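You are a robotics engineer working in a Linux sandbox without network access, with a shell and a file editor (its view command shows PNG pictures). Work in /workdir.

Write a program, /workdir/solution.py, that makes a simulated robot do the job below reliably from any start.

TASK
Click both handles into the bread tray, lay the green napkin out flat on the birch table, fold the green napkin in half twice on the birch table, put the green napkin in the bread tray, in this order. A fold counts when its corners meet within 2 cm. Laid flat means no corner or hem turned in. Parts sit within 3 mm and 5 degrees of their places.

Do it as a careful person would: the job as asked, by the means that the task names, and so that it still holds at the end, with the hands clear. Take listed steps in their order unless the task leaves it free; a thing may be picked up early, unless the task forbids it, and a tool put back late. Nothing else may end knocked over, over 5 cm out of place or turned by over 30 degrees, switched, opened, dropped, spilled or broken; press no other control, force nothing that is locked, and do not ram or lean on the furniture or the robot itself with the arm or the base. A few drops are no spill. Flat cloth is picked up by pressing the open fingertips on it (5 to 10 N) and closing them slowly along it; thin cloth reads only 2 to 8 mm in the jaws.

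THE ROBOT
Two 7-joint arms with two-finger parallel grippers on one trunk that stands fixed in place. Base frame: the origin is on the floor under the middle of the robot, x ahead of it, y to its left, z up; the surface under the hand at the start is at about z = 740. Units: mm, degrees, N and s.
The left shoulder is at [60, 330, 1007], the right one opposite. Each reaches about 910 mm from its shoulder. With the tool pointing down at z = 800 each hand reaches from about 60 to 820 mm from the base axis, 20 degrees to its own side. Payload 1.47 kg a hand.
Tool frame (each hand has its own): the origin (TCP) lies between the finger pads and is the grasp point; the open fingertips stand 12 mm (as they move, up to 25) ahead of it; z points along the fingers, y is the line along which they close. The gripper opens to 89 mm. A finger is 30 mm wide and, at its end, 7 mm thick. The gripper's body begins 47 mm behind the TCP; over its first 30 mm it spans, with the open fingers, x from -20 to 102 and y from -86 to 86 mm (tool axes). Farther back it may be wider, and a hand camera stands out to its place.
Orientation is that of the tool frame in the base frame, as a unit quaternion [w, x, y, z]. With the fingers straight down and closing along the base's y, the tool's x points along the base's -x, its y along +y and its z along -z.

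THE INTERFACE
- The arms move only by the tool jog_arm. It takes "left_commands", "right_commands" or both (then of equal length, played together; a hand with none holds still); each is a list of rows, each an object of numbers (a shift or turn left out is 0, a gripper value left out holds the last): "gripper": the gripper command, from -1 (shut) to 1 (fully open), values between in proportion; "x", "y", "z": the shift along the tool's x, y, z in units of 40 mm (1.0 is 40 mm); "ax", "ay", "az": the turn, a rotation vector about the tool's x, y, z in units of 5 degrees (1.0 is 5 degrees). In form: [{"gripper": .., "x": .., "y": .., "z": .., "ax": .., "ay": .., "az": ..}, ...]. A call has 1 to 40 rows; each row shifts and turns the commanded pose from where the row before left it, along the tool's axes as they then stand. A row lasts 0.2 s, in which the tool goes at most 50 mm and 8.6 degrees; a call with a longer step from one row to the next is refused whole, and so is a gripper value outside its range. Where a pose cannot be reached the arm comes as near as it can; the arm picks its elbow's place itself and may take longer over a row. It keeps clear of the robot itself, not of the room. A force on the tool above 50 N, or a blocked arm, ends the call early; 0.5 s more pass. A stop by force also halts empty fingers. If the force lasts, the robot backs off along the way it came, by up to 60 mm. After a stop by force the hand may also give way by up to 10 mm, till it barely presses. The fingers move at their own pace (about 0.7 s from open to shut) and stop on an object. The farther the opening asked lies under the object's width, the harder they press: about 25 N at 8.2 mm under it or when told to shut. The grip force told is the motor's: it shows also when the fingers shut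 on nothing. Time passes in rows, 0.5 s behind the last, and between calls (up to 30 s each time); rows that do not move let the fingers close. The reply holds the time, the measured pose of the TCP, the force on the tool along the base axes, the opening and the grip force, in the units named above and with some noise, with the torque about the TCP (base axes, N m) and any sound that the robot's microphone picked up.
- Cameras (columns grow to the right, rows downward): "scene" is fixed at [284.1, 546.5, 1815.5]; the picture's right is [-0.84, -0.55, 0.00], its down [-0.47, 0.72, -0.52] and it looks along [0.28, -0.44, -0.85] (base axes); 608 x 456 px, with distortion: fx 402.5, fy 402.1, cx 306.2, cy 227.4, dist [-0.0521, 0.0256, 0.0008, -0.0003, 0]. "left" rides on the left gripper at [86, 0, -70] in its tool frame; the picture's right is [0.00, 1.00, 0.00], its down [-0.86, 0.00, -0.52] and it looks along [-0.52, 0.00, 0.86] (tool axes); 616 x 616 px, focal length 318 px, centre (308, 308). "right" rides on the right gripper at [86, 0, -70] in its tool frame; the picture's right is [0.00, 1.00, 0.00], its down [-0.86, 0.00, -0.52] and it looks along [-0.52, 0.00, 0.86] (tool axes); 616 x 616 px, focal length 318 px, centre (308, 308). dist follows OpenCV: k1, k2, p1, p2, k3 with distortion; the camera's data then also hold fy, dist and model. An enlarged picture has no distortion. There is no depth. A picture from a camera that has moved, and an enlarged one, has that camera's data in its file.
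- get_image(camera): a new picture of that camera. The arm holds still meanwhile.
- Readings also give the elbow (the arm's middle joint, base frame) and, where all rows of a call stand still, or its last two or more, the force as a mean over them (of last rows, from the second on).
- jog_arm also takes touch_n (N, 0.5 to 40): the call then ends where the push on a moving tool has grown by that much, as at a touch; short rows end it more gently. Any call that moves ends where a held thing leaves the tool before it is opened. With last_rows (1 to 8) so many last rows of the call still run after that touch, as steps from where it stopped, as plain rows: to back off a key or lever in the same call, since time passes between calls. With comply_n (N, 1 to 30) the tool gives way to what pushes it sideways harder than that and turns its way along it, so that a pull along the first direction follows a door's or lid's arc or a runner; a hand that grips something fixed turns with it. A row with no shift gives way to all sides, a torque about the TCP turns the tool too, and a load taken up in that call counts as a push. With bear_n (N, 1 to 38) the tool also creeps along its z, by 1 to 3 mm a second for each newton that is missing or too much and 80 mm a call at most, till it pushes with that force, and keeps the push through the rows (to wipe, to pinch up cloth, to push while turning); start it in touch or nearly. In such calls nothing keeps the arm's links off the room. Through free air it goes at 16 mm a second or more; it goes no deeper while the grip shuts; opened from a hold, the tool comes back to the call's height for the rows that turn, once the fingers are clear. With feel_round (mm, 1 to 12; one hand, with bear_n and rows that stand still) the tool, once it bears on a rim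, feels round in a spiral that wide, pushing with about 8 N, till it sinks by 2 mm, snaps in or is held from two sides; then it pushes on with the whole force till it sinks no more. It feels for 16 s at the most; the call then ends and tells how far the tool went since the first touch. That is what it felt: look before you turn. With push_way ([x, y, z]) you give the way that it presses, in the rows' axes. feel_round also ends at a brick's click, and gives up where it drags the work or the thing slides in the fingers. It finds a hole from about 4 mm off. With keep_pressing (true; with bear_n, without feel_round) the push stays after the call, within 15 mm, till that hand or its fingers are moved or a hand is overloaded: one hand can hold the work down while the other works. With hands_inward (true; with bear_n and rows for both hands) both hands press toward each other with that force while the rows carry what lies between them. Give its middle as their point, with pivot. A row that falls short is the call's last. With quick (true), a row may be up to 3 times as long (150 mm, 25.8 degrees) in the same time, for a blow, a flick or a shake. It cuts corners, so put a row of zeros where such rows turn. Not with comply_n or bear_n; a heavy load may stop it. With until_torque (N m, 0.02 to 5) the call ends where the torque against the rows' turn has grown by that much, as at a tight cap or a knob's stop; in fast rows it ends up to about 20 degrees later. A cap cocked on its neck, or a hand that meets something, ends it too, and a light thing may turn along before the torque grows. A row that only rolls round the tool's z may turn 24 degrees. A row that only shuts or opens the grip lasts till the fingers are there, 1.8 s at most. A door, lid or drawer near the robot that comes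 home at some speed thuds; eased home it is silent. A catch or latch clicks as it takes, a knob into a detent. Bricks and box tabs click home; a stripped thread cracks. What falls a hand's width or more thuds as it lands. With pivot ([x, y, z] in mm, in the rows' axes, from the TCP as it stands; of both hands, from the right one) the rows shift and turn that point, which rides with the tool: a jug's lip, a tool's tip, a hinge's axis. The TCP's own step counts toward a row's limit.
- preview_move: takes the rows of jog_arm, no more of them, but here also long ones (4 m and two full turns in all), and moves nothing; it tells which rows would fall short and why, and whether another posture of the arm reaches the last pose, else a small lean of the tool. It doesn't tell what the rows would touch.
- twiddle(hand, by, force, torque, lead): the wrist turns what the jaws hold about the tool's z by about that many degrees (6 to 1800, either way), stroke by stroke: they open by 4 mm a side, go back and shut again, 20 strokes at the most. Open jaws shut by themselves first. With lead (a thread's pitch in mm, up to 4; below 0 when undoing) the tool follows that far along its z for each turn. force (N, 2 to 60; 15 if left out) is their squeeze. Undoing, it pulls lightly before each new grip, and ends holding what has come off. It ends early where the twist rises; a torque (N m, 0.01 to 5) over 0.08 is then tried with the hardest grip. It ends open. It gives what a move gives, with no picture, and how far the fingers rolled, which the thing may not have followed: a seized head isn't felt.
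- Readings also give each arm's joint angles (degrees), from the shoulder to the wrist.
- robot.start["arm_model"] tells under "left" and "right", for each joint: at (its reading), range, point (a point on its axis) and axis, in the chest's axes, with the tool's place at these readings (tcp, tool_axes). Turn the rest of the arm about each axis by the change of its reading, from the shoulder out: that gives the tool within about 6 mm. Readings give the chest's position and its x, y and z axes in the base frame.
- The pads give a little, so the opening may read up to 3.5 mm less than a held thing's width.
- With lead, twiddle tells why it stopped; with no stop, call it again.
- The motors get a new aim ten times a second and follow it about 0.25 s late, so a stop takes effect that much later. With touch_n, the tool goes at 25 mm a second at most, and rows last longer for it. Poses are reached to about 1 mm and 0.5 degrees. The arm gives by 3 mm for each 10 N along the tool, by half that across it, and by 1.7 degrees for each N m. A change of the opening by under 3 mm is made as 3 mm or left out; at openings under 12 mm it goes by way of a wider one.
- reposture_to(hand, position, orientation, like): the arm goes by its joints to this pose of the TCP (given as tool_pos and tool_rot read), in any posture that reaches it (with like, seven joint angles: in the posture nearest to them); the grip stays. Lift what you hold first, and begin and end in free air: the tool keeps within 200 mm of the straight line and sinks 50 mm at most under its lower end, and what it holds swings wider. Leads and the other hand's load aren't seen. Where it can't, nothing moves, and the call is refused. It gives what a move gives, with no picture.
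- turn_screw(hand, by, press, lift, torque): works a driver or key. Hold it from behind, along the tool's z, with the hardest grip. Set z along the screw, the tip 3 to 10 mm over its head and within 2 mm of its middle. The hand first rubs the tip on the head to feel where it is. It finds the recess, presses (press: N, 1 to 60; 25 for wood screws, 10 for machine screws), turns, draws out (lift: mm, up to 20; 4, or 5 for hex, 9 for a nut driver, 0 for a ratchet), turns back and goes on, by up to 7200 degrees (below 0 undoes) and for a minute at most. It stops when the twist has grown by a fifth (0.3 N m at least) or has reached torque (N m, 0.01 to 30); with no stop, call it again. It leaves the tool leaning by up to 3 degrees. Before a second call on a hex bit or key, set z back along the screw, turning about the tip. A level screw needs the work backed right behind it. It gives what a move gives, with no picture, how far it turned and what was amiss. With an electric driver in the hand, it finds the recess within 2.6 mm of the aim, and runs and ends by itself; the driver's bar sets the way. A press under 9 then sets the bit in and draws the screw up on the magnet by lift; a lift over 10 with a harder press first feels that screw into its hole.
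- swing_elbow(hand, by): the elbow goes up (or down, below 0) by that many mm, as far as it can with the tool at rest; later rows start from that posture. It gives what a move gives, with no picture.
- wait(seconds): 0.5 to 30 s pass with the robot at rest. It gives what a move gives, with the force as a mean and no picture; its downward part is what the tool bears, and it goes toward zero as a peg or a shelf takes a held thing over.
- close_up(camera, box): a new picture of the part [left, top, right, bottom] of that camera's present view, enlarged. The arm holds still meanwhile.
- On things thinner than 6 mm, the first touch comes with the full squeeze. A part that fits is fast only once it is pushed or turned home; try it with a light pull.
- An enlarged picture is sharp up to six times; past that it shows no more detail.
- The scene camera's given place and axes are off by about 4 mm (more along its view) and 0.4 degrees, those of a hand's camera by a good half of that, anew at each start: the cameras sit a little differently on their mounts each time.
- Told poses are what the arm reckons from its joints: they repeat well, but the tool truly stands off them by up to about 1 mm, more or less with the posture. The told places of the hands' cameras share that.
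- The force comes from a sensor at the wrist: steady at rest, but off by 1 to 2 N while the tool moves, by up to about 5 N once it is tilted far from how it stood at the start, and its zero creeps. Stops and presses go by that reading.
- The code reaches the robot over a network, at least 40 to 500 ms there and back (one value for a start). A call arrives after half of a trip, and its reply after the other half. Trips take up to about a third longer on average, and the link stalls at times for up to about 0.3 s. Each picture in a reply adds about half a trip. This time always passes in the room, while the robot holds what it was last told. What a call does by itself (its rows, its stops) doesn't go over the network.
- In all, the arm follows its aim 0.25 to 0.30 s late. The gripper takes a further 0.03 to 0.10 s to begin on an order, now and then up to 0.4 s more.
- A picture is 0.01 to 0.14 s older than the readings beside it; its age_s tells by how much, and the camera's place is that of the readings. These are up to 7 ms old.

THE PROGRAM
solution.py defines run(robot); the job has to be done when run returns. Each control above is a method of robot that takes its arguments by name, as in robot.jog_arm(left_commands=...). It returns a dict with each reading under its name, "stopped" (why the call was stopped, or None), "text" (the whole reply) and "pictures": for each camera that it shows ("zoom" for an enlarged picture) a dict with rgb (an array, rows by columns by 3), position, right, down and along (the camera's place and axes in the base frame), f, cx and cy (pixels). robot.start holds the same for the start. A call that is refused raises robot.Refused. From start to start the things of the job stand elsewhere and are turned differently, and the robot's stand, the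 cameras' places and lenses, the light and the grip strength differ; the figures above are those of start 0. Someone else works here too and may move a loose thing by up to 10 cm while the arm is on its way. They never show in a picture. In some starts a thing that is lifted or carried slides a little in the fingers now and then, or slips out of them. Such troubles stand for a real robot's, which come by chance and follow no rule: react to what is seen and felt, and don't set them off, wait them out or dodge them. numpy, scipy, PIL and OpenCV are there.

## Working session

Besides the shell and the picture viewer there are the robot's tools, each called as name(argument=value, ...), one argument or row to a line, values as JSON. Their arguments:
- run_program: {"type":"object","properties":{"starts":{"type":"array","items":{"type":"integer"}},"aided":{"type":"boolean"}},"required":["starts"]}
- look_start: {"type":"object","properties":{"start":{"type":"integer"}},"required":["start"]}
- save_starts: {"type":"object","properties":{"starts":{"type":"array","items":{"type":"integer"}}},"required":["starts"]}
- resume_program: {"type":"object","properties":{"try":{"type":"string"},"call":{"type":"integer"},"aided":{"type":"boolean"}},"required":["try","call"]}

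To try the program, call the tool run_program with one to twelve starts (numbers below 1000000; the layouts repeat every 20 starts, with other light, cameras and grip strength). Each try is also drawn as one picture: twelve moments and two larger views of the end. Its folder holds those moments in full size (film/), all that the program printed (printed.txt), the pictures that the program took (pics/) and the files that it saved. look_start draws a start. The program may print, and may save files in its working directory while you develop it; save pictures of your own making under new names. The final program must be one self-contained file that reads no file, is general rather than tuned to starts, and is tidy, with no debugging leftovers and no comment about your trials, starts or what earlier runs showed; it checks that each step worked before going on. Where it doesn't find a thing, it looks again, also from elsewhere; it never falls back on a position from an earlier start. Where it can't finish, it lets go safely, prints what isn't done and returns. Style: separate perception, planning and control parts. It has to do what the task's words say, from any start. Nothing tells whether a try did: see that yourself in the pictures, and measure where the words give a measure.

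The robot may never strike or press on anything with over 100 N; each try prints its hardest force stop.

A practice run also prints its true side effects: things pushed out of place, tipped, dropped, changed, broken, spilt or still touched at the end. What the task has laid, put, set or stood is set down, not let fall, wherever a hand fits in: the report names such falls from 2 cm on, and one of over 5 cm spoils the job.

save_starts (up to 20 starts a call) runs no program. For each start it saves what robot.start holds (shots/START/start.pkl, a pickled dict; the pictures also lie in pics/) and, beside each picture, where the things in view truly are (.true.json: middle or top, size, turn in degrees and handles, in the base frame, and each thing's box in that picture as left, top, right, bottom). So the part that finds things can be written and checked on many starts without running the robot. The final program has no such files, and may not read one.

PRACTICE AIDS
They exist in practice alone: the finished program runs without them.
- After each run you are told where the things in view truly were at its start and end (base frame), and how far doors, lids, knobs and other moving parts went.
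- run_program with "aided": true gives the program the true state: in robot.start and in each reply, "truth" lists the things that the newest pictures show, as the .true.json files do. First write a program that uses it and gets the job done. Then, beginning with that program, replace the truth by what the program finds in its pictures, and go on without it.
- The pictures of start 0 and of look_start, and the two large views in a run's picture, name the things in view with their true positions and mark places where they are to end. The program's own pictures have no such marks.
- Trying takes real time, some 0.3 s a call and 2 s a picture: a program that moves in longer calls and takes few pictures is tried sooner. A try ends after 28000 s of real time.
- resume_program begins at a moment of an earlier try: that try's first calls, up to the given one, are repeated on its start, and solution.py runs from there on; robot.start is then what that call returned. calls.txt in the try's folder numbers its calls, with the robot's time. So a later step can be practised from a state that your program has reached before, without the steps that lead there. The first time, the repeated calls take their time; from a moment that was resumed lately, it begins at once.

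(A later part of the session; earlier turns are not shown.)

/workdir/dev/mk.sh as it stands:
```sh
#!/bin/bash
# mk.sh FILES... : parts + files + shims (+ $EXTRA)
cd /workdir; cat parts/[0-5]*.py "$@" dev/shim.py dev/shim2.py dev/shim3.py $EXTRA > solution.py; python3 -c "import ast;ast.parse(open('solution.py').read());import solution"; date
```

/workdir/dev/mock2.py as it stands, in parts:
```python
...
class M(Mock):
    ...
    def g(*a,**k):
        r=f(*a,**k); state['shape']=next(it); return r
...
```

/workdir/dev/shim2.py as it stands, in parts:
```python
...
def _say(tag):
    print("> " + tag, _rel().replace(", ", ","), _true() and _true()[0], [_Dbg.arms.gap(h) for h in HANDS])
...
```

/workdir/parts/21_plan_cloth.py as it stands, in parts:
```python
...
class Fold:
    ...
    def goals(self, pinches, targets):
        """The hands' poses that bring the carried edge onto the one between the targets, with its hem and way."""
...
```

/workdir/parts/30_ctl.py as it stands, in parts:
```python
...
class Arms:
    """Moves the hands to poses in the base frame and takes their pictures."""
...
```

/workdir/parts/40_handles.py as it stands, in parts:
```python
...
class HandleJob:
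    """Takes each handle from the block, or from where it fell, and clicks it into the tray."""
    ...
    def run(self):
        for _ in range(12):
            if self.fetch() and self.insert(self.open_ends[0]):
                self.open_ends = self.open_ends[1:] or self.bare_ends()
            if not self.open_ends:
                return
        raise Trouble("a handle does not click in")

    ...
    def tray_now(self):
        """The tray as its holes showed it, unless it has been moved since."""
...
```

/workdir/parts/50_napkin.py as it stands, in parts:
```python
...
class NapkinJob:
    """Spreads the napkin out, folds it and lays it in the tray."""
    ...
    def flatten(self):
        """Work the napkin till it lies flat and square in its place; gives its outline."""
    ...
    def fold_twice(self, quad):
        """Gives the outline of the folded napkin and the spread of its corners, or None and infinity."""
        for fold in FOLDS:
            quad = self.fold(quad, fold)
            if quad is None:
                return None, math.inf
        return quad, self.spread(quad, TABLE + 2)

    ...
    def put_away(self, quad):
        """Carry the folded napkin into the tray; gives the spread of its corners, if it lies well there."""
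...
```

```bash
cd /workdir && cat parts/12_see_cloth.py parts/30_ctl.py dev/shim.py dev/shim2.py dev/shim3.py dev/mock2.py
```

```text
class Quad:
    """The four straight sides that fit the cloth's outline best.

    Its corners run anticlockwise: near right, far right, far left, near left."""

    def __init__(self, cloth):
        box = cv2.boxPoints(cv2.minAreaRect(cloth.outline.astype(np.float32))).astype(float)
        box = np.array(sorted(box, key=lambda corner: heading(corner - box.mean(0))))
        lines, self.waves = [], []
        for a, b in zip(box, np.roll(box, -1, 0)):
            along = unit(b - a)
            local = (cloth.outline - a) @ np.c_[along, left_of(along)] / distance(a, b)
            beside = (abs(local[:, 0] - .5) < .36) & ((cloth.outline - box.mean(0)) @ left_of(along) < 0)
            points = cloth.outline[beside] if beside.sum() > 10 else np.array([a, b])
            fit = cv2.fitLine(points.astype(np.float32), cv2.DIST_HUBER, 0, .01, .01).ravel().astype(float)
            lines.append((fit[2:], fit[:2]))
            self.waves.append(float(np.abs((points - fit[2:]) @ left_of(fit[:2])).max()))
        self.corners = np.array([crossing(*lines[k - 1], *lines[k]) for k in range(4)])
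        self.sides = np.linalg.norm(np.roll(self.corners, -1, 0) - self.corners, axis=1)
        self.gaps = np.array([-cloth.depth(corner) for corner in self.corners])
        self.tips = np.array([cloth.tip_width(self.corners[k], unit(sum(self.hems(k)))) for k in range(4)])
        self.middle = self.corners.mean(0)
        self.creases = np.array([cloth.crease_near(self.corners[k], *self.hems(k), 55. + 2 * np.clip(gap, 0, 60))
                                 for k, gap in enumerate(self.gaps)])
        u, v = (share[..., None] for share in np.meshgrid(*[np.linspace(.14, .86, 130)] * 2))
        a, b, c, d = self.corners
        inside = (1 - v) * (a + u * (b - a)) + v * (d + u * (c - d))
        self.bulge = float(np.percentile(cloth.picture.sample(cloth.creases, inside, cloth.level), 99))

    def hems(self, k):
        """Directions from a corner to the next one and to the one before."""
        return unit(self.corners[(k + 1) % 4] - self.corners[k]), unit(self.corners[k - 1] - self.corners[k])

    def flawed_corners(self, slack):
        """The corners that are turned in: too short, blunt or creased."""
        return [k for k in range(4) if self.gaps[k] > (slack if self.tips[k] < 16 else 5.5) or self.creases[k] > .03]

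    def is_rectangle(self, size, slack):
        """Whether the outline is that of a rectangle of this depth and width."""
        misses = self.sides.reshape(2, 2) - size
        return abs(misses.mean(0)).max() < slack and max(abs(misses).max(), *self.waves) < slack + 5


def edge_offset(picture, mask, tip, along, inward, stretch, reach=22.):
    """How far inward of its expected line the cloth's edge runs beside a corner, or None."""
    across = np.arange(-reach, reach + 6, .5)
    xy = tip + np.arange(*stretch, 2.)[:, None, None] * along + across[:, None] * inward
    inside = picture.sample(mask, xy, TABLE + 2) > .5
    usable = inside.any(1) & ~inside[:, 0]
    return float(np.median(across[inside.argmax(1)][usable])) if usable.mean() > .6 else None


def corner_near(picture, tip, along, inward):
    """The square corner of the cloth near an expected one, or None; along and inward are its hems."""
    mask = cloth_mask(picture)
    for _ in range(2):
        if mask is None:
            return None
        offsets = [edge_offset(picture, mask, tip, along, inward, (8, 38)),
                   edge_offset(picture, mask, tip, inward, along, (14, 44))]
        if None in offsets:
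            return None
        tip = tip + offsets[0] * inward + offsets[1] * along
    return tip


def thin_edges(light, step):
    """Mask of the long, sharp lines in a patch of log brightness with this many mm to the pixel."""
    sharp = (light - ndimage.gaussian_filter(light, 1.2)).astype(np.float32)
    u, v = np.meshgrid(*[np.arange(-16, 17) * step] * 2)
    lines = []
    for x, y in map(direction, np.arange(0, 180, 7.5)):
        stroke = np.exp(-((u * x + v * y) / 1.8) ** 2 - ((v * x - u * y) / .12) ** 2)
        lines.append(abs(cv2.filter2D(sharp, -1, (stroke / stroke.sum()).astype(np.float32))))
    strength = np.max(lines, 0)
    edges = strength > 2.6 * np.median(strength[len(light) // 2:, len(light) // 2:])
    labels, _ = ndimage.label(ndimage.binary_dilation(edges, iterations=2))
    lengths = [math.hypot(rows.stop - rows.start, columns.stop - columns.start) * step
               for rows, columns in ndimage.find_objects(labels)]
    return edges & (np.r_[0, lengths][labels] > 11)


def jutting_corners(mask, arm):
    """The pixels (row, column) at which the mask's outline turns sharply within this many pixels."""
    contours, _ = cv2.findContours(mask.astype(np.uint8), cv2.RETR_EXTERNAL, cv2.CHAIN_APPROX_NONE)
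    outline = max(contours, key=len)[:, 0, ::-1]
    chords = (np.roll(outline, arm, 0) + np.roll(outline, -arm, 0)) // 2
    heights = np.linalg.norm(outline - chords, axis=1) * mask[tuple(chords.T)]
    return outline[(heights == ndimage.maximum_filter1d(heights, 2 * arm, mode="wrap")) & (heights > .42 * arm)]


def corner_spread(picture, tip, hems, level):
    """How far apart the corners of a stack of layers lie, seen from outside its open corner.

    Lower corners show where they jut out; the top one is the tip of the outermost wedge that no edge crosses."""
    mask, step = cloth_mask(picture), .2
    if mask is None:
        return math.inf
    local = np.dstack(np.meshgrid(*[np.arange(-14., 62., step)] * 2, indexing="ij"))
    xy = tip + local @ np.array(hems)
    on_cloth = picture.sample(mask, xy, level) > .5
    shown = ndimage.binary_erosion(picture.sample(np.ones(mask.shape), xy, level) > .5, iterations=15, border_value=1)
    lines = thin_edges(np.log(picture.sample(picture.rgb.mean(2), xy, level) + 4.), step) & shown
    border = on_cloth & ~ndimage.binary_erosion(on_cloth, border_value=1) & shown
    if on_cloth.mean() < .3 or not border.any():
        return math.inf
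    diagonals = np.array([direction(45), direction(135)])
    depth, aside = diagonals @ local[border | lines & ndimage.binary_erosion(on_cloth, iterations=5)].T
    places = np.arange(-30., 30., .5)
    free = np.array([(depth - 1.5 * abs(aside - place)).max() for place in places])
    top = np.c_[free, places][free < free.min() + 2.] @ diagonals
    lower = [min(local[border], key=lambda point: point @ direction(angle)) for angle in (22, 45, 68)]
    lower += [local[row, column] for row, column in jutting_corners(on_cloth, 14)
              if border[row, column] and local[row, column].max() < 55]
    return max(distance(a, b) for a in [*top, *lower] for b in lower)


def cloth_left(picture, place, out, along):
    """Whether cloth still lies on the table where an edge was taken up."""
    mask = cloth_mask(picture)
    a, b = np.meshgrid(np.arange(-8., 56., 2.), np.arange(-5., 29., 2.))
    xy = place + a[..., None] * along + b[..., None] * out
    return mask is not None and picture.sample(mask, xy, TABLE + 2).mean() > .1


def finger_offset(picture, tcp, axes):
    """How far to the tool's side the picture shows the fingers, against where they are."""
    offsets = np.arange(-70., 70.1, .25)
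    shifts = []
    for ahead in (4., 7., 10.):
        uv = picture.pixels(tcp + np.c_[np.full_like(offsets, 15.), offsets, np.full_like(offsets, ahead)] @ axes.T)
        light = np.log(ndimage.map_coordinates(picture.brightness, uv[:, ::-1].T, order=1))
        steps = np.gradient(ndimage.gaussian_filter1d(light, 1.))
        mirrored = np.correlate(steps, -steps[::-1], "same")
        shifts.append(offsets[np.argmax(mirrored * (abs(offsets) < 12))] / 2)
    return float(np.median(shifts))


# ----------------------------------------------------------------- control

def grip_value(opening):
    return float(np.clip(2 * opening / FULL_OPENING - 1, -1, 1))


def rows_along(path, openings=()):
    """The rows that lead from the first pose through the others, the first of them with these openings."""
    rows = []
    for last, p in zip(path[:-1], path[1:]):
        axes = tool_axes(last)
        shift = axes.T @ (p[:3] - last[:3]) / 40
        turn = Rotation.from_matrix(axes.T @ tool_axes(p)).as_rotvec(degrees=True) / 5
        rows.append(dict(zip(("x", "y", "z", "ax", "ay", "az"), map(float, np.r_[shift, turn]))))
    for row, opening in zip(rows, openings):
        if opening is not None:
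            row["gripper"] = grip_value(opening)
    return rows


class Arms:
    """Moves the hands to poses in the base frame and takes their pictures."""

    def __init__(self, robot):
        self.robot = robot
        self.reading = robot.start
        self.clicks = 0
        self.camera_offsets = {hand: [] for hand in HANDS}

    def call(self, name, **arguments):
        reply = getattr(self.robot, name)(**arguments)
        if "time" in reply:
            self.reading = reply
        self.clicks += len(re.findall(r"heard:.*(?:snap|click)", reply["text"]))
        return reply

    @property
    def time(self):
        return self.reading["time"]

    def axes(self, hand):
        w, x, y, z = self.reading[hand + "_tool_rot"]
        return Rotation.from_quat([x, y, z, w]).as_matrix()

    def pose(self, hand):
        wrist = self.reading[hand + "_joint angles"][6] * (1 if hand == "left" else -1)
        return pose_of(self.place(hand), self.axes(hand), easy_yaw(hand, self.place(hand)) + wrist)

    def place(self, hand):
        return np.array(self.reading[hand + "_tool_pos"], float)

    def gap(self, hand):
        return self.reading[hand + "_finger_gap"]

    def squeeze(self, hand):
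        return self.reading[hand + "_gripper_force"]

    def force(self, hand):
        return np.array(self.reading.get(hand + "_mean force", self.reading[hand + "_ft_force"]))

    def load(self, hand):
        """The force (N) and the moment (N mm) on the tool."""
        return np.array([self.force(hand), 1000 * np.array(self.reading[hand + "_moment"])])

    def fingertips(self, hand):
        return self.place(hand) + FINGERTIP * self.axes(hand)[:, 2]

    def jog(self, rows, **options):
        """Play the hands' rows; returns why they were stopped, or None."""
        for first in range(0, max(map(len, rows.values())), 40):
            commands = {hand + "_commands": r[first:first + 40] for hand, r in rows.items()}
            stopped = self.call("jog_arm", **commands, **options)["stopped"]
            if stopped:
                return stopped
        return None

    def move(self, goals, step=48., turn=8., opening=None, rest=0, **options):
        """Take each hand through its list of poses, in step, and stay there for some rows."""
        paths = paths_in_step({hand: [self.pose(hand), *np.atleast_2d(g)] for hand, g in goals.items()}, step, turn)
        openings = opening if isinstance(opening, dict) else dict.fromkeys(goals, opening)
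        for _ in range(3):
            stopped = self.jog({hand: rows_along(path + path[-1:] * rest, [openings.get(hand)])
                                for hand, path in paths.items()}, **options)
            if not stopped or "left the tool" not in stopped or min(map(self.gap, goals)) < .8:
                break
            paths = remaining(paths, {hand: self.pose(hand) for hand in goals}, step, turn)
        return stopped

    def reaches(self, goals, **options):
        """Move; tells whether the hands got to their last poses."""
        self.move(goals, **options)
        return all(distance(self.place(hand), route[-1][:3]) < 8 for hand, route in goals.items())

    def shifted(self, hand, x=0., y=0., z=0.):
        return self.pose(hand) + [x, y, z, 0, 0, 0]

    def grip(self, hands, openings, **options):
        rows = [{"gripper": grip_value(opening)} for opening in openings]
        return self.jog(dict.fromkeys(hands, rows), **options)

    def wait(self, seconds):
        self.call("wait", seconds=seconds)

    def _trued(self, hand, picture):
        """The picture with its camera's place set right by where the fingers show."""
        picture.position -= np.median(self.camera_offsets[hand]) * self.axes(hand)[:, 1]
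        return picture

    def picture(self, hand):
        picture = Picture(self.call("get_image", camera=hand)["pictures"][hand])
        self.camera_offsets[hand].append(finger_offset(picture, self.place(hand), self.axes(hand)))
        return self._trued(hand, picture)

    def close_up(self, hand, pixels, margin=12):
        """An enlarged picture of the square around these pixels."""
        low, high = np.min(pixels, 0), np.max(pixels, 0)
        size = int(np.clip((high - low).max() + 2 * margin, 100, 616))
        left, top = np.clip((low + high - size) / 2, 0, 616 - size).astype(int).tolist()
        reply = self.call("close_up", camera=hand, box=[left, top, left + size, top + size])
        return self._trued(hand, Picture(reply["pictures"]["zoom"]))




# ---- development shim
import sys, time, pickle, traceback
class _Dbg:
    n = 0
    truth = None
    arms = None
def _truth(name):
    return [t for t in (_Dbg.truth or []) if t["name"] == name]
_call = Arms.call
def _logged(self, name, **a):
    _Dbg.arms = self
    _Dbg.calls = getattr(_Dbg, "calls", 0) + 1
    r = _call(self, name, **a)
    if r.get("truth") is not None: _Dbg.truth = r["truth"]
    if name not in ("get_image", "close_up", "preview_move"):
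        extra = [l for l in r["text"].split("\n") if not l.startswith(("left_", "right_", "chest", "time", "left joints", "right joints"))]
        hs = [h for h in HANDS if h + "_commands" in a or a.get("hand") == h] or HANDS
        print("    #%d t=%.1f %s %s" % (_Dbg.calls, r["time"], name, {k: v for k, v in a.items() if "commands" not in k} or ""),
              *["| %s %s F%s M%s g%.1f/%.0f" % (h[0], np.round(self.pose(h), 1).tolist(), np.round(self.force(h), 1).tolist(), r[h + "_moment"], self.gap(h), r[h + "_gripper_force"]) for h in hs], *extra, "T", str(globals().get("_true", str)()).replace(" ", ""))
    return r
Arms.call = _logged
def draw_cloth(c, name, truth=None, marks=()):
    S = .8; half = 250
    g = np.arange(-half, half, S); m = c.middle
    X, Y = np.meshgrid(m[0] - g, m[1] - g, indexing="ij")
    uv = c.picture.pixels(np.dstack([X, Y, np.full_like(X, c.level)])).astype(np.float32)
    im = cv2.remap((255 * (c.picture.rgb / 255.) ** .7).astype(np.uint8), uv[..., 0], uv[..., 1], cv2.INTER_CUBIC)
    px = lambda q: (int((m[1] - q[1] + half) / S), int((m[0] - q[0] + half) / S))
    for k in c.corners:
        cv2.circle(im, px(k.tip), 3, (0, 0, 255), -1)
        cv2.putText(im, "%.2f" % k.clean, px(k.tip - 22 * k.inward + [-4, 20]), 0, .55, (0, 0, 200), 2)
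    if truth:
        for k, q in enumerate(truth["own_corners"]):
            u = px(c.picture.on_level(c.picture.pixels(q), c.level))
            cv2.circle(im, u, 9, (255, 0, 0), 2)
        cv2.putText(im, "open %.2f" % truth["lies_open"], (5, im.shape[0] - 10), 0, .7, (255, 0, 0), 2)
    cv2.putText(im, "%.2f (%d,%d)" % (c.area / NAPKIN ** 2, *m), (250, im.shape[0] - 10), 0, .7, (0, 0, 255), 2)
    for q in marks: cv2.drawMarker(im, px(q), (255, 255, 0), 0, 14, 2)
    cv2.imwrite(name, im[..., ::-1])
_pinit = Picture.__init__
def _pkeep(self, data):
    _pinit(self, data); self.data = data
Picture.__init__ = _pkeep
def note_cloth(c, tag=""):
    _Dbg.n += 1
    t = (_truth("green napkin") or [None])[0]
    name = "c%02d" % _Dbg.n
    pickle.dump((c.picture.data, t, c.level), open(name + ".pkl", "wb"))
    draw_cloth(c, name + ".png", t)
    print(name, tag, "area %.2f" % (c.area / NAPKIN ** 2), "true", t and np.array(t["own_corners"]).astype(int).tolist(), t and t["lies_open"])
_run = run
def run(robot):
    out = sys.stdout
    sys.stdout = open("log.txt", "w", buffering=1)
    _Dbg.truth = robot.start.get("truth")
    t0 = time.time()
    try:
        _run(robot)
    except Exception:
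        print(traceback.format_exc()); print(traceback.format_exc().strip().split("\n")[-1][-60:], file=out)
    finally:
        sys.stdout.close(); sys.stdout = out
        print("real %d s;" % (time.time() - t0), *[l for l in open("log.txt").read().split("\n") if l.startswith("!")])
def scene(arms, point, size=400, tag=""):
    if not hasattr(_Dbg, "scene"):
        _Dbg.scene = Picture(arms.call("get_image", camera="scene")["pictures"]["scene"])
    P = _Dbg.scene; u = P.pixels(point); s = int(P.focal * size / distance(P.position, point))
    l, t = int(np.clip(u[0] - s / 2, 0, 608 - s)), int(np.clip(u[1] - s / 2, 0, 456 - s))
    im = arms.call("close_up", camera="scene", box=[l, t, l + s, t + s])["pictures"]["zoom"]["rgb"]
    _snaps[0] += 1
    cv2.imwrite("s%02d_sc_%s.png" % (_snaps[0], tag), (255 * (np.asarray(im) / 255.) ** .7).astype(np.uint8)[::-1, ::-1, ::-1])
    print("> scene", tag, _true())
def side(arms, point, size=330, tag=""):
    """the left camera, from wherever it is"""
    R = arms.axes("left"); pos = arms.place("left") + R @ CAMERA_IN_TOOL
    snap(arms, "left", size, tag, point); print("> side", tag, _true())
def scene(arms, point, size=400, tag=""):
    if not hasattr(_Dbg, "scene"):
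        _Dbg.scene = Picture(arms.call("get_image", camera="scene")["pictures"]["scene"])
    P = _Dbg.scene; u = P.pixels(point); s = int(P.focal * size / distance(P.position, point))
    l, t = int(np.clip(u[0] - s / 2, 0, 608 - s)), int(np.clip(u[1] - s / 2, 0, 456 - s))
    im = arms.call("close_up", camera="scene", box=[l, t, l + s, t + s])["pictures"]["zoom"]["rgb"]
    _snaps[0] += 1
    cv2.imwrite("s%02d_sc_%s.png" % (_snaps[0], tag), (255 * (np.asarray(im) / 255.) ** .7).astype(np.uint8)[::-1, ::-1, ::-1])
    print("> scene", tag, _true())
def side(arms, point, size=330, tag=""):
    """the left camera, from wherever it is"""
    R = arms.axes("left"); pos = arms.place("left") + R @ CAMERA_IN_TOOL
    snap(arms, "left", size, tag, point); print("> side", tag, _true())
_snaps = [0]
def snap(arms, hand, size=110, tag="", point=None):
    R = arms.axes(hand); pos = arms.place(hand) + R @ CAMERA_IN_TOOL
    point = arms.place(hand) + 20 * R[:, 2] if point is None else point
    loc = np.array([R[:, 1], R @ [-.856, 0, -.517], R @ [-.517, 0, .856]]) @ (point - pos)
    u = 308 + 318 * loc[:2] / loc[2]; s = int(np.clip(318 * size / loc[2], 40, 616))
    l, t = np.clip(u - s / 2, 0, 616 - s).astype(int).tolist()
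    im = arms.call("close_up", camera=hand, box=[l, t, l + s, t + s])["pictures"]["zoom"]["rgb"]
    _snaps[0] += 1
    im = (255 * (np.asarray(im) / 255.) ** .7).astype(np.uint8)
    cv2.imwrite("s%02d_%s_%s.png" % (_snaps[0], hand[0], tag), im[::-1, ::-1, ::-1])
def _wrap(cls, name, before=None, after=None):
    f = getattr(cls, name)
    def g(self, *a, **k):
        if before: before(self, *a, **k)
        r = f(self, *a, **k)
        if after: after(self, r, *a, **k)
        return r
    setattr(cls, name, g)
def _true():
    t = (_truth("green napkin") or [None])[0]
    return t and np.array(t["own_corners"]).astype(int).tolist()
def _spread():
    c = _true()
    return c and round(max(distance(a, np.array(b)) for a in c for b in c))
def _viewed(job, c, *a, **k):
    if c is None: return
    note_cloth(c, a[0])
    q = Quad(c); print("q  t=%d" % job.arms.reading["time"], q.corners.round().astype(int).tolist(), "sides", q.sides.round(), "gaps", q.gaps.round(), "waves", np.round(q.waves), "cr", (q.creases * 1000).round(), "bulge", round(q.bulge * 1000))
    _Dbg.quad = q
_wrap(NapkinJob, "view", after=_viewed)
for _n in ("relay", "hang", "lay", "shake_out", "iron_corners", "fetch_back", "put_away"):
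    _wrap(NapkinJob, _n, before=lambda self, *a, _n=_n, **k: print("> " + _n, *[round(x, 1) for x in a if isinstance(x, (int, float))], *[x for x in a if isinstance(x, list) and _n != "lay"], *["pair %d %s" % (x.turn, ("side" if abs(x.turn) > 45 else "") + ("flip" if x.flips else "same")) for x in a if isinstance(x, Pair)]))
def _corner_shots(job, hand, ks, tag):
    for k in ks:
        snap(job.arms, hand, 90, tag + str(k), np.r_[_Dbg.quad.corners[k], 748])
def _rel():
    c = _true()
    if not c: return ""
    c = np.array(c); far = [distance(a, c[0]) > 150 for a in c]
    if any(far):
        a, b = c[np.array(far)], c[~np.array(far)]
        return "%s %s" % (np.diff(a, axis=0).tolist(), np.diff(b, axis=0).tolist())
    return "%d %s" % (_spread(), (c[1:] - c[0]).tolist())
def _folded(job, r, quad, fold):
    n = 1 + (fold is FOLDS[1])
    print("! fold%d" % n, r is not None, "t=%d" % job.arms.reading["time"], _rel().replace(", ", ","))
def _put(job, r, quad):
    print("! put", round(min(r, 999)), "t=%d" % job.arms.reading["time"], _rel().replace(", ", ","))
CORNERS = True
_wrap(NapkinJob, "flatten", after=lambda self, r: print("! flat t=%d" % self.arms.reading["time"]))
_wrap(NapkinJob, "fold", after=_folded)
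_wrap(NapkinJob, "put_away", after=_put)
_wrap(ClothHands, "pinch", after=lambda self, r, P, *a: print("> pinched", r, {h[0]: (p.anchor.round().tolist(), round(heading(p.out)), self.arms.gap(h)) for h, p in P.items()}, "steps", [round(p.step, 1) for p in P.values()]))
_corner_near = corner_near
def corner_near(picture, tip, *a):
    r = _corner_near(picture, tip, *a); print("> corner", tip.round(1), "->", None if r is None else r.round(1), "true", _true()); return r
_wrap(NapkinJob, "lay", before=lambda self, s: print("> hanging", _spread(), _true(), [self.arms.gap(h) for h in HANDS]), after=lambda self, r, s: print("> down", _spread(), _true(), [self.arms.gap(h) for h in HANDS]))
def _say(tag):
    print("> " + tag, _rel().replace(", ", ","), _true() and _true()[0], [_Dbg.arms.gap(h) for h in HANDS])
_wrap(NapkinJob, "take_end", after=lambda self, r, hand, *a: _say("end " + hand))
_wrap(NapkinJob, "lift", before=lambda self, q: _say("before"))
SNAPS = False
_wrap(ClothHands, "pinch", after=lambda self, r, *a: SNAPS and [snap(self.arms, h, 90, "pinch") for h in HANDS])
_wrap(NapkinJob, "lift", after=lambda self, r, q: _say("lifted %s" % (r and round(r))))
_wrap(ClothHands, "withdraw", before=lambda self, *a: _say("laid"))

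_cs = corner_spread
def corner_spread(picture, tip, hems, level):
    r = _cs(picture, tip, hems, level); _snaps[0] += 1
    pickle.dump((picture.data, np.array([tip, tip + hems[0], tip, tip + hems[1]]), level, _true()), open("k_%02d%s.pkl" % (_snaps[0], "y" if level > 745 else "t"), "wb"))
    print("! E%.0f/T%s" % (r, _spread())); return r
def _h(h): return None if h is None else "bar %s tilt %.1f miss %.2f" % (h.bar.round(1), h.tilt, h.miss)
_held = held_handle
def held_handle(picture, tcp, axes):
    h = _held(picture, tcp, axes); print("> held", (axes.T @ (h.bar - tcp)).round(1), "tip", (axes.T @ (h.points([0, 0, 59]) - tcp)).round(1), "miss %.2f" % h.miss); return h
_fs = find_socket
def find_socket(*a):
    r = _fs(*a); print("> socket", r and r[0].round(1)); return r
for _n in ("fetch_standing", "fetch_loose", "insert", "is_fast", "hand_over", "lay_down"):
    _wrap(HandleJob, _n, after=lambda self, r, *a, _n=_n, **k: print("> did", _n, r, "t=%d" % self.arms.reading["time"]))
_fit = fit_handle
def fit_handle(views, guess, *a, **k):
    h = _fit(views, guess, *a, **k)
    if a[:1] == ((20, 20, 3),):
        t = [np.array(x["centre"]) for x in _truth("brass handle")]
        print("> close", _h(h), t and min((h.bar[:2] - x[:2] for x in t), key=np.linalg.norm).round(1))
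    return h
import sys; sys.path.insert(0,'/workdir/dev'); from mock import *
import inspect
tri=[[290,-150],[540,80],[290,300]]; sq=[[285,-65],[637,-65],[637,287],[285,287]]; h1=[[285,-65],[637,-65],[637,112],[285,112]]; h2=[[285,-65],[462,-65],[462,112],[285,112]]
intray=[[290,-570],[467,-570],[467,-393],[290,-393]]
state=dict(shape=heap)
class M(Mock):
    def get_image(s,camera):
        st=[f.function for f in inspect.stack()]
        sh=wedge if 'take_tip' in st else tri if 'take_neighbour' in st else state['shape']
        s.shapes=[sh]; return Mock.get_image(s,camera)
def after(cls,name,*shapes):
    f=getattr(cls,name); it=iter(shapes)
    def g(*a,**k):
        r=f(*a,**k); state['shape']=next(it); return r
    setattr(cls,name,g)
N=S.NapkinJob
after(N,'shake_out',flat,flat,flat); after(N,'relay',sq,sq); after(N,'carry_edge',h1,h2,h1,h2); after(N,'lift',intray,intray)
S.finger_offset=lambda *a: 0.
S.cloth_left=lambda *a: False
sp=iter([19,12,30,12,14,14,14]); S._cs=lambda *a: next(sp)
verdicts=iter([False,True]); f=S.lies_in_tray; S.lies_in_tray=lambda *a: (print('in tray',f(*a)),next(verdicts))[1]
S.find_tray=lambda *a: S.Tray(np.array([379.,-484]),np.array([0,1.]))
def hrun(self): self.overview([450,-410])
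S.HandleJob.run=hrun
os.makedirs('/workdir/tmp/mock',exist_ok=True); os.chdir('/workdir/tmp/mock'); S.run(M([heap],1))
print(''.join(l for l in open('log.txt') if l[0] in '!NT' or 'Error' in l or 'in tray' in l)[-1500:])
```

```bash
cd /workdir && cat > dev/xC.py <<'EOF'


LAST_BEGINNING = 0.
TIME_LIMIT = 400.
def _once(arms, open_steps):
    handles = HandleJob(arms)
    handles.run()
    napkin = NapkinJob(arms, handles.tray)
    while True:
        quad = napkin.flatten()
        quad, spread = napkin.fold_twice(quad)
        print("! twice", round(min(spread, 999)), "t=%d" % arms.time)
        if quad:
            napkin.tray = handles.tray_now()
            napkin.put_away(quad)
            return
do_job = _once
_reaches = Arms.reaches
def _split(self, goals, **options):
    if "touch_n" not in options:
        r = _reaches(self, goals, **options); _say("over %s" % r); return r
    n = len(goals["left"])
    for a, b in ((0, 2), (2, 4), (4, 5)):
        r = _reaches(self, {h: g[a:b] for h, g in goals.items()}, **options); _say("into%d %s" % (b, r))
        if not r: return r
    return r
Arms.reaches = _split
EOF
EXTRA=dev/xC.py bash dev/mk.sh; cat dev/l3.py; cat dev/l2.py; timeout 300 python3 dev/mock2.py | tail -20
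```

```text
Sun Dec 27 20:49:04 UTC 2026
import sys,re,glob,numpy as np,ast
s=lambda v:'(%3d %3d %3d)'%tuple(v)
sp=lambda T:round(max(np.linalg.norm(a-b) for a in T for b in T))
for d in sorted(sum((glob.glob(f'/workdir/runs/{r}_*') for r in sys.argv[1:]),[])):
    order=None; R={}
    for l in open(d+'/log.txt').read().split('\n'):
        if l.startswith('! flat'): order=None; new=True
        m=re.search(r'true (\[\[.*\]\])',l)
        if m and order is None and l.startswith('> corner'):
            T=np.array(ast.literal_eval(m[1])); f=lambda sx,sy:int(np.argmax(sx*T[:,0]+sy*T[:,1])); order=[f(-1,-1),f(-1,1),f(1,1),f(1,-1)]
        m=re.match(r'> (end right|lifted \d+|laid) (?:\d+) (\[\[.*\]\]) (\[[^\]]*\]) (\[[^\]]*\])',l)
        if m and order:
            T=(np.array([[0,0,0]]+ast.literal_eval(m[2]))+ast.literal_eval(m[3]))[order]; R[m[1][:3]]=T; g=m[4]
            if m[1]=='laid' and 'lif' in R:
                a,h,b=R['end'],R['lif'],R['lai']; R={}
                c=lambda T:T-T[0]
                print(d.split('runs/')[1].replace('_start','/'),'%2d>%2d'%(sp(a),sp(b)),'hang z',h[:,2]-h[0,2],'y',(h[:,1]-h[0,1])[1:],'x',(h[:,0]-h[0,0])[1:],'z%d'%h[0,2],'| d',*['(%3d %3d)'%tuple(v[:2]) for v in (c(b)-c(a))[1:]],g)
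import sys,re,glob,numpy as np,ast
rows=[]
for d in sorted(sum((glob.glob(f'/workdir/runs/{r}_*') for r in sys.argv[1:]),[])):
    A=open(d+'/log.txt').read().split('\n'); idx=[i for i,l in enumerate(A) if l.startswith('! flat')]+[len(A)]
    for a,b in zip(idx,idx[1:]):
        L=A[a:b]; order=None; hand={}; R=dict(n=d.split('start')[1]); fold=1; tries=0; gaps={}
        for n,l in enumerate(L):
            for h,p,g in re.findall(r'\| ([lr]) (\[[^\]]*\]) F\[[^\]]*\] M\[[^\]]*\] g([\d.]+)',l): hand[h]=np.array(ast.literal_eval(p)); gaps[h]=float(g)
            m=re.search(r'(?:true|T) (\[\[.*\]\])',l)
            if m and not l.startswith('    #'):
                T=np.array(ast.literal_eval(m[1]))
                if order is None: f=lambda sx,sy:int(np.argmax(sx*T[:,0]+sy*T[:,1])); order=[f(-1,-1),f(-1,1),f(1,1),f(1,-1)]; R['flat']=T[order]
                T=T[order]
            if l.startswith('> pinched'): tries+=1
            if l.startswith('> corner') and 805<hand['l'][2]<825 and gaps['l']<14:
                R['c%d'%fold]=T; R['g%d'%fold]=(gaps['l'],gaps['r']); R['seen%d'%fold]=re.findall(r'\[[^\]]*\]',l.split('true')[0])[-1]
                nxt=[x for x in L[n:] if x.startswith('    #')][0]
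                R['rel%d'%fold]=np.array([ast.literal_eval(p)[:2] for h,p in re.findall(r'\| ([lr]) (\[[^\]]*\])',nxt)])
            if l.startswith('! fold'):
                R['f%d'%fold]=T; R['t%d'%fold]=tries; tries=0; fold+=1
                if fold==3: break
        if 'f2' in R and 'c2' in R: rows.append(R)
s=lambda v:'(%3d %3d %2d)'%tuple(v)
if __name__=='__main__':
  print('     after f1: L2-L1, L3-L4 | carry2 z L3 L4 gapR tries | after f2: L2 L3 L4 rel L1 (z abs) | hand-L1 | L1 move')
  for R in rows:
    f1,f2,c=R['f1'],R['f2'],R['c2']; z=lambda a,b:np.r_[(a-b)[:2],a[2]-740]
    print(R['n'],s(z(f1[1],f1[0])),s(z(f1[2],f1[3])),'z%2d'%(f1[3][2]-740),'|%3d %3d %.1f %d|'%(c[2][2]-740,c[3][2]-740,R['g2'][1],R['t2']),s(z(f2[1],f2[0])),s(z(f2[2],f2[0])),s(z(f2[3],f2[0])),'z%2d'%(f2[0][2]-740),(R['rel2'][1]-c[0][:2]).round().astype(int),(f2[0]-c[0])[:2],round(max(np.linalg.norm(a-b) for a in f2 for b in f2)))
real 1 s; ! flat t=124 ! fold1 True t=160  ! fold2 True t=196  ! E19/TNone ! twice 19 t=198 ! put 999 t=258 
! flat t=124
! fold1 True t=160 
! fold2 True t=196 
! E19/TNone
! twice 19 t=198
! put 999 t=258 
```

```bash
cd /workdir && cat parts/40_handles.py
```

```text
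TRAY_VIEWS = [(480., -410.), (430., -520.), (430., -280.), (520., -680.), (560., -120.), (680., -410.)]
NUDGES = [(0, 0), (0, 0), (-1.2, 0), (1.2, 0), (0, 1.2), (0, -1.2), (-2.4, 0), (2.4, 0)]


class HandleJob:
    """Takes each handle from the block, or from where it fell, and clicks it into the tray."""

    hand = "right"

    def __init__(self, arms):
        self.arms = arms
        self.tray = None
        self.open_ends = [-1, 1]

    def run(self):
        for _ in range(12):
            if self.fetch() and self.insert(self.open_ends[0]):
                self.open_ends = self.open_ends[1:] or self.bare_ends()
            if not self.open_ends:
                return
        raise Trouble("a handle does not click in")

    def overview(self, xy, opening=None):
        self.arms.move({self.hand: viewing_pose(self.hand, xy, 460., 180.)}, opening=opening)
        picture = self.arms.picture(self.hand)
        self.tray = find_tray(picture, xy) or self.tray
        return picture

    def tray_now(self):
        """The tray as its holes showed it, unless it has been moved since."""
        known = self.tray
        for xy in [known.middle + [70, 0], *TRAY_VIEWS]:
            self.overview(xy, FULL_OPENING)
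            if self.tray is not known:
                break
        if distance(self.tray.middle, known.middle) < 22 and angle_between(self.tray.along, known.along) < 4:
            self.tray = known
        return self.tray

    def holds(self, hand):
        return 3. < self.arms.gap(hand) < 14.

    def is_fitted(self, picture, patch):
        return any(stands_in_wall(picture, patch, self.tray, end) for end in (-1, 1) if end not in self.open_ends)

    def bare_ends(self):
        """The end walls on which no handle shows from either of two places."""
        ends, middle = [-1, 1], self.tray.middle
        for shift in ([70, 0], [110, 40]):
            if ends:
                picture = self.overview(middle + shift, FULL_OPENING)
                ends = [end for end in ends
                        if not any(stands_in_wall(picture, patch, self.tray, end) for patch in brass_patches(picture))]
        return ends

    def fetch(self):
        """Get a handle into the fingers, pegs down."""
        for xy in TRAY_VIEWS:
            picture = self.overview(xy, FULL_OPENING)
            patches = [p for p in brass_patches(picture) if self.tray and not self.is_fitted(picture, p)]
            standing = [seated_in(picture, patch, BLOCK_TOP) for patch in patches]
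            for patch, handle in zip(patches, standing):
                if handle is None and patch.sum() > 250:
                    return self.fetch_loose(patch_place(picture, patch, TABLE + 15))
            if any(standing):
                return self.fetch_standing(min(filter(None, standing), key=lambda handle: handle.bar[1]))
        raise Trouble("the tray or a handle is nowhere to be seen")

    def fetch_standing(self, handle):
        """Have a close look at a handle in the block, and draw it out."""
        arms, hand = self.arms, self.hand
        grip = bar_grip(handle, easy_yaw(hand, handle.bar) - 60)
        for side in (45, -45):
            aside = side * left_of(direction(grip[3])) + 32 * direction(grip[3])
            arms.move({hand: grip + [*aside, 75, 0, 0, 0]}, opening=30)
            seen = fit_handle([view_near(arms.picture(hand), handle, 10.)], handle, (20, 20, 3), (2, 2, 10),
                              scales=(2., .5))
            if seen.miss < .8:
                return self.draw_out(bar_grip(seated_handle(seen.bar, BLOCK_TOP, heading(seen.axes[:, 0])), grip[3]))
        return False

    def take_bar(self, grip):
        """Shut the fingers on the bar of an upright handle."""
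        arms, hand = self.arms, self.hand
        arms.move({hand: backed_off(grip, 40)}, opening=30)
        if arms.move({hand: grip}, step=10, rest=1, touch_n=8):
            arms.move({hand: backed_off(grip, 70)})
            return False
        arms.grip([hand], [0, 0])
        return True

    def draw_out(self, grip):
        """Grip an upright handle and lift it till its pegs are clear."""
        arms, hand = self.arms, self.hand
        if not self.take_bar(grip):
            return False
        arms.move({hand: backed_off(grip, 28)}, step=10)
        arms.move({hand: pose(grip, max(arms.pose(hand)[2], RIM + PEG_TIP + 22), grip[3])}, step=20)
        return self.holds(hand)

    def insert(self, end):
        """Carry the held handle to an end wall, put its pegs in and press it home."""
        arms, hand = self.arms, self.hand
        for nudge in NUDGES:
            seat, bar = self.aim_at_socket(end)
            if not self.holds(hand):
                return False
            if seat is None:
                continue
            clicks, seat = arms.clicks, seat + [*nudge, 0, 0, 0, 0]
            arms.move({hand: seat + [0, 0, 26, 0, 0, 0]}, step=20, rest=2)
            arms.move({hand: seat + [0, 0, 26, 0, 0, 0]}, rest=1)
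            arms.move({hand: seat + [0, 0, 3, 0, 0, 0]}, step=3, touch_n=4)
            if not self.holds(hand) or arms.pose(hand)[2] < seat[2] + 11:
                return self.press_home(bar, seat[3], clicks)
            arms.move({hand: seat + [0, 0, 36, 0, 0, 0]}, step=15)
        self.lay_down(hand, self.spare_spot(), arms.pose(hand)[3], 25.)
        return False

    def aim_at_socket(self, end):
        """Look at the held handle and the holes together; gives the seating pose and the bar's place in it."""
        arms, hand = self.arms, self.hand
        across = -left_of(self.tray.along)
        beside = self.tray.socket(end) - 35 * end * self.tray.along - 12 * across
        height = max(RIM + PEG_TIP + 26, min(arms.pose(hand)[2], 890))
        look = pose(beside, height, nearest_turn(heading(across), 180, 180))
        arms.move({hand: [pose(arms.pose(hand), height, arms.pose(hand)[3]), look]}, step=36, rest=2)
        if not self.holds(hand):
            return None, None
        tcp, axes = arms.place(hand), arms.axes(hand)
        holes = [[*(self.tray.socket(end) + side * 70 * across), RIM] for side in (1, -1)]
        wanted = arms.picture(hand).pixels([*Handle(tcp, axes, WHOLE_HANDLE).corners(), *holes])
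        picture = arms.close_up(hand, wanted, 25)
        handle, socket = held_handle(picture, tcp, axes), find_socket(picture, self.tray.socket(end), across)
        if socket is None:
            self.overview(self.tray.middle + [90, 0])
            return None, None
        middle, across = socket
        self.tray = Tray(middle[:2] - end * SOCKET_OFFSET * left_of(across), left_of(across))
        if handle.miss > 1.:
            return None, None
        return seating_pose(tcp, axes, handle, middle, across, look[3]), middle[:2]

    def press_home(self, bar, yaw, clicks):
        """Let go, and push on the bar with the shut fingertips till the pegs snap in."""
        arms, hand = self.arms, self.hand
        arms.grip([hand], [24])
        for along in (0, 18, -18):
            top = pose(bar + along * direction(yaw), RIM + COLLAR + 4 + FINGERTIP, yaw)
            arms.move({hand: pose(arms.pose(hand), top[2] + 16, yaw)}, step=20)
            arms.move({hand: top + [0, 0, 14, 0, 0, 0]}, opening=0, rest=2)
            arms.move({hand: top - [0, 0, 3, 0, 0, 0]}, step=4, touch_n=4)
            stands = abs(arms.pose(hand)[2] - top[2]) < 12
            for force in (18, 33):
                if stands and arms.clicks == clicks:
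                    arms.jog({hand: [{}] * 9}, bear_n=force)
            if arms.clicks > clicks or not stands:
                break
        arms.move({hand: arms.shifted(hand, z=50)}, step=20)
        return arms.clicks > clicks or stands and self.is_fast(pose(bar, RIM + COLLAR, yaw))

    def is_fast(self, grip):
        """Try a handle in the tray with a light pull."""
        arms, hand = self.arms, self.hand
        if not self.take_bar(grip):
            return False
        held = arms.pose(hand)
        fast = self.holds(hand) and arms.move({hand: backed_off(held, 8)}, step=1.5, touch_n=2.) and self.holds(hand)
        arms.move({hand: held}, step=3)
        arms.grip([hand], [30])
        arms.move({hand: backed_off(held, 70)})
        return bool(fast)

    def spare_spot(self):
        """A place on the table, beside the tray, that both hands reach."""
        return np.array([440., max(self.tray.middle[1] + 270., -110.)])

    def lay_down(self, hand, spot, yaw, lean=0.):
        """Lower the held handle till it touches the table, and let go."""
        arms = self.arms
        slant = lean * left_of(direction(yaw))
        arms.move({hand: [pose(spot, max(arms.pose(hand)[2], 860), yaw), pose(spot, 830, yaw, slant)]}, step=30, turn=6)
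        arms.move({hand: pose(spot, 760, yaw, slant)}, step=4, touch_n=3)
        arms.grip([hand], [26])
        arms.move({hand: backed_off(arms.pose(hand), 90)})

    def survey_loose(self, hand, xy):
        """The pose of the handle that lies near a place, seen from two sides."""
        views = []
        for side in (-1, 1):
            self.arms.move({hand: viewing_pose(hand, xy + side * 50 * left_of(outward(hand, xy)), 250.)},
                           opening=FULL_OPENING)
            picture = self.arms.picture(hand)
            places = [(distance(patch_place(picture, patch, TABLE + 15), xy), k, patch)
                      for k, patch in enumerate(brass_patches(picture)) if patch.sum() > 300]
            if not places or min(places)[0] > 70:
                return None
            views.append(BrassView(picture, [min(places)[2]]))
        handle = loose_handle(views)
        return handle if handle.miss < 2.5 else None

    def fetch_loose(self, xy):
        """Pick up a fallen handle; the left hand turns it upright for the right one."""
        arms, spot = self.arms, self.spare_spot()
        handle = self.survey_loose(self.hand, xy)
        if handle is None:
            return False
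        if handle.tilt < 35:
            return self.draw_out(bar_grip(handle, easy_yaw(self.hand, xy)))
        if distance(xy, spot) > 70 and not self.shift_lying(handle, spot):
            return False
        arms.move({self.hand: PARK[self.hand]})
        handle = self.survey_loose("left", spot)
        taken = handle is not None and self.hand_over(handle, spot)
        arms.move({"left": arms.shifted("left", y=60, z=30)}, opening=40)
        arms.move({"left": PARK["left"]})
        return taken

    def nip(self, hand, point, yaw):
        """Take a lying rod between the fingertips."""
        arms = self.arms
        arms.move({hand: [pose(point, 900, yaw), pose(point, point[2] + 75, yaw)]}, opening=24)
        arms.move({hand: pose(point, point[2] + 10, yaw)}, step=4, touch_n=4)
        if arms.pose(hand)[2] < point[2] + FINGERTIP + 2:
            arms.grip([hand], [0, 0])
        arms.move({hand: pose(point, 860, yaw)}, step=15)
        return self.holds(hand)

    def shift_lying(self, handle, spot):
        """Lay a lying handle down where both hands reach it, its pegs to the left."""
        hand = self.hand
        turn, easy = nearest_turn(90 - heading(handle.axes[:, 2]), 0), easy_yaw(hand, spot)
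        middle = (easy_yaw(hand, handle.bar) + easy - turn) / 2
        for extra in (0, 180):
            for point, line in lying_grips(handle):
                yaw = nearest_turn(nearest_turn(heading(line) + 90, middle, 180) + extra, easy_yaw(hand, point))
                if self.nip(hand, point, yaw):
                    self.lay_down(hand, spot, np.clip(yaw + turn, easy - 150, easy + 150))
                    return True
        return False

    def hand_over(self, handle, spot):
        """The left hand lifts the handle by a leg and holds it upright for the right hand."""
        arms, hand = self.arms, self.hand
        yaw = nearest_turn(heading(handle.axes[:, 2]) + 180, easy_yaw("left", spot))
        point, _ = max(lying_grips(handle)[1:], key=lambda grip: (handle.bar - grip[0])[:2] @ left_of(direction(yaw)))
        if not self.nip("left", point, yaw):
            return False
        lying = arms.axes("left")
        arms.move({"left": [pose(spot, 930, 270), pose(spot, 940, 270, (0, -90))]}, step=30, turn=6)
        swing = arms.axes("left") @ lying.T
        bar = arms.place("left") + swing @ (handle.bar - point - [0, 0, 20])
        guess = Handle(bar, swing @ handle.axes, WHOLE_HANDLE)
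        above = pose(guess.bar[:2] + [0, -45], guess.bar[2] + 85, 180)
        arms.move({hand: [pose([380, -250], above[2], 180), above]}, opening=60)
        if not self.holds("left"):
            return False
        handle = fit_handle([view_near(arms.picture(hand), guess, 20.)], guess, (10, 10, 10), (15, 15, 15))
        grip = bar_grip(handle, 180., -4.)
        arms.move({hand: backed_off(grip, 45)}, opening=26)
        arms.move({hand: grip}, step=8, rest=1, touch_n=5)
        arms.grip([hand], [0, 0])
        if not self.holds(hand):
            arms.move({hand: backed_off(grip, 60)}, opening=26)
            arms.move({hand: PARK[hand]})
            self.lay_down("left", spot, 270)
            return False
        arms.grip(["left"], [26])
        arms.move({"left": backed_off(arms.pose("left"), 50)}, step=20)
        return True
```

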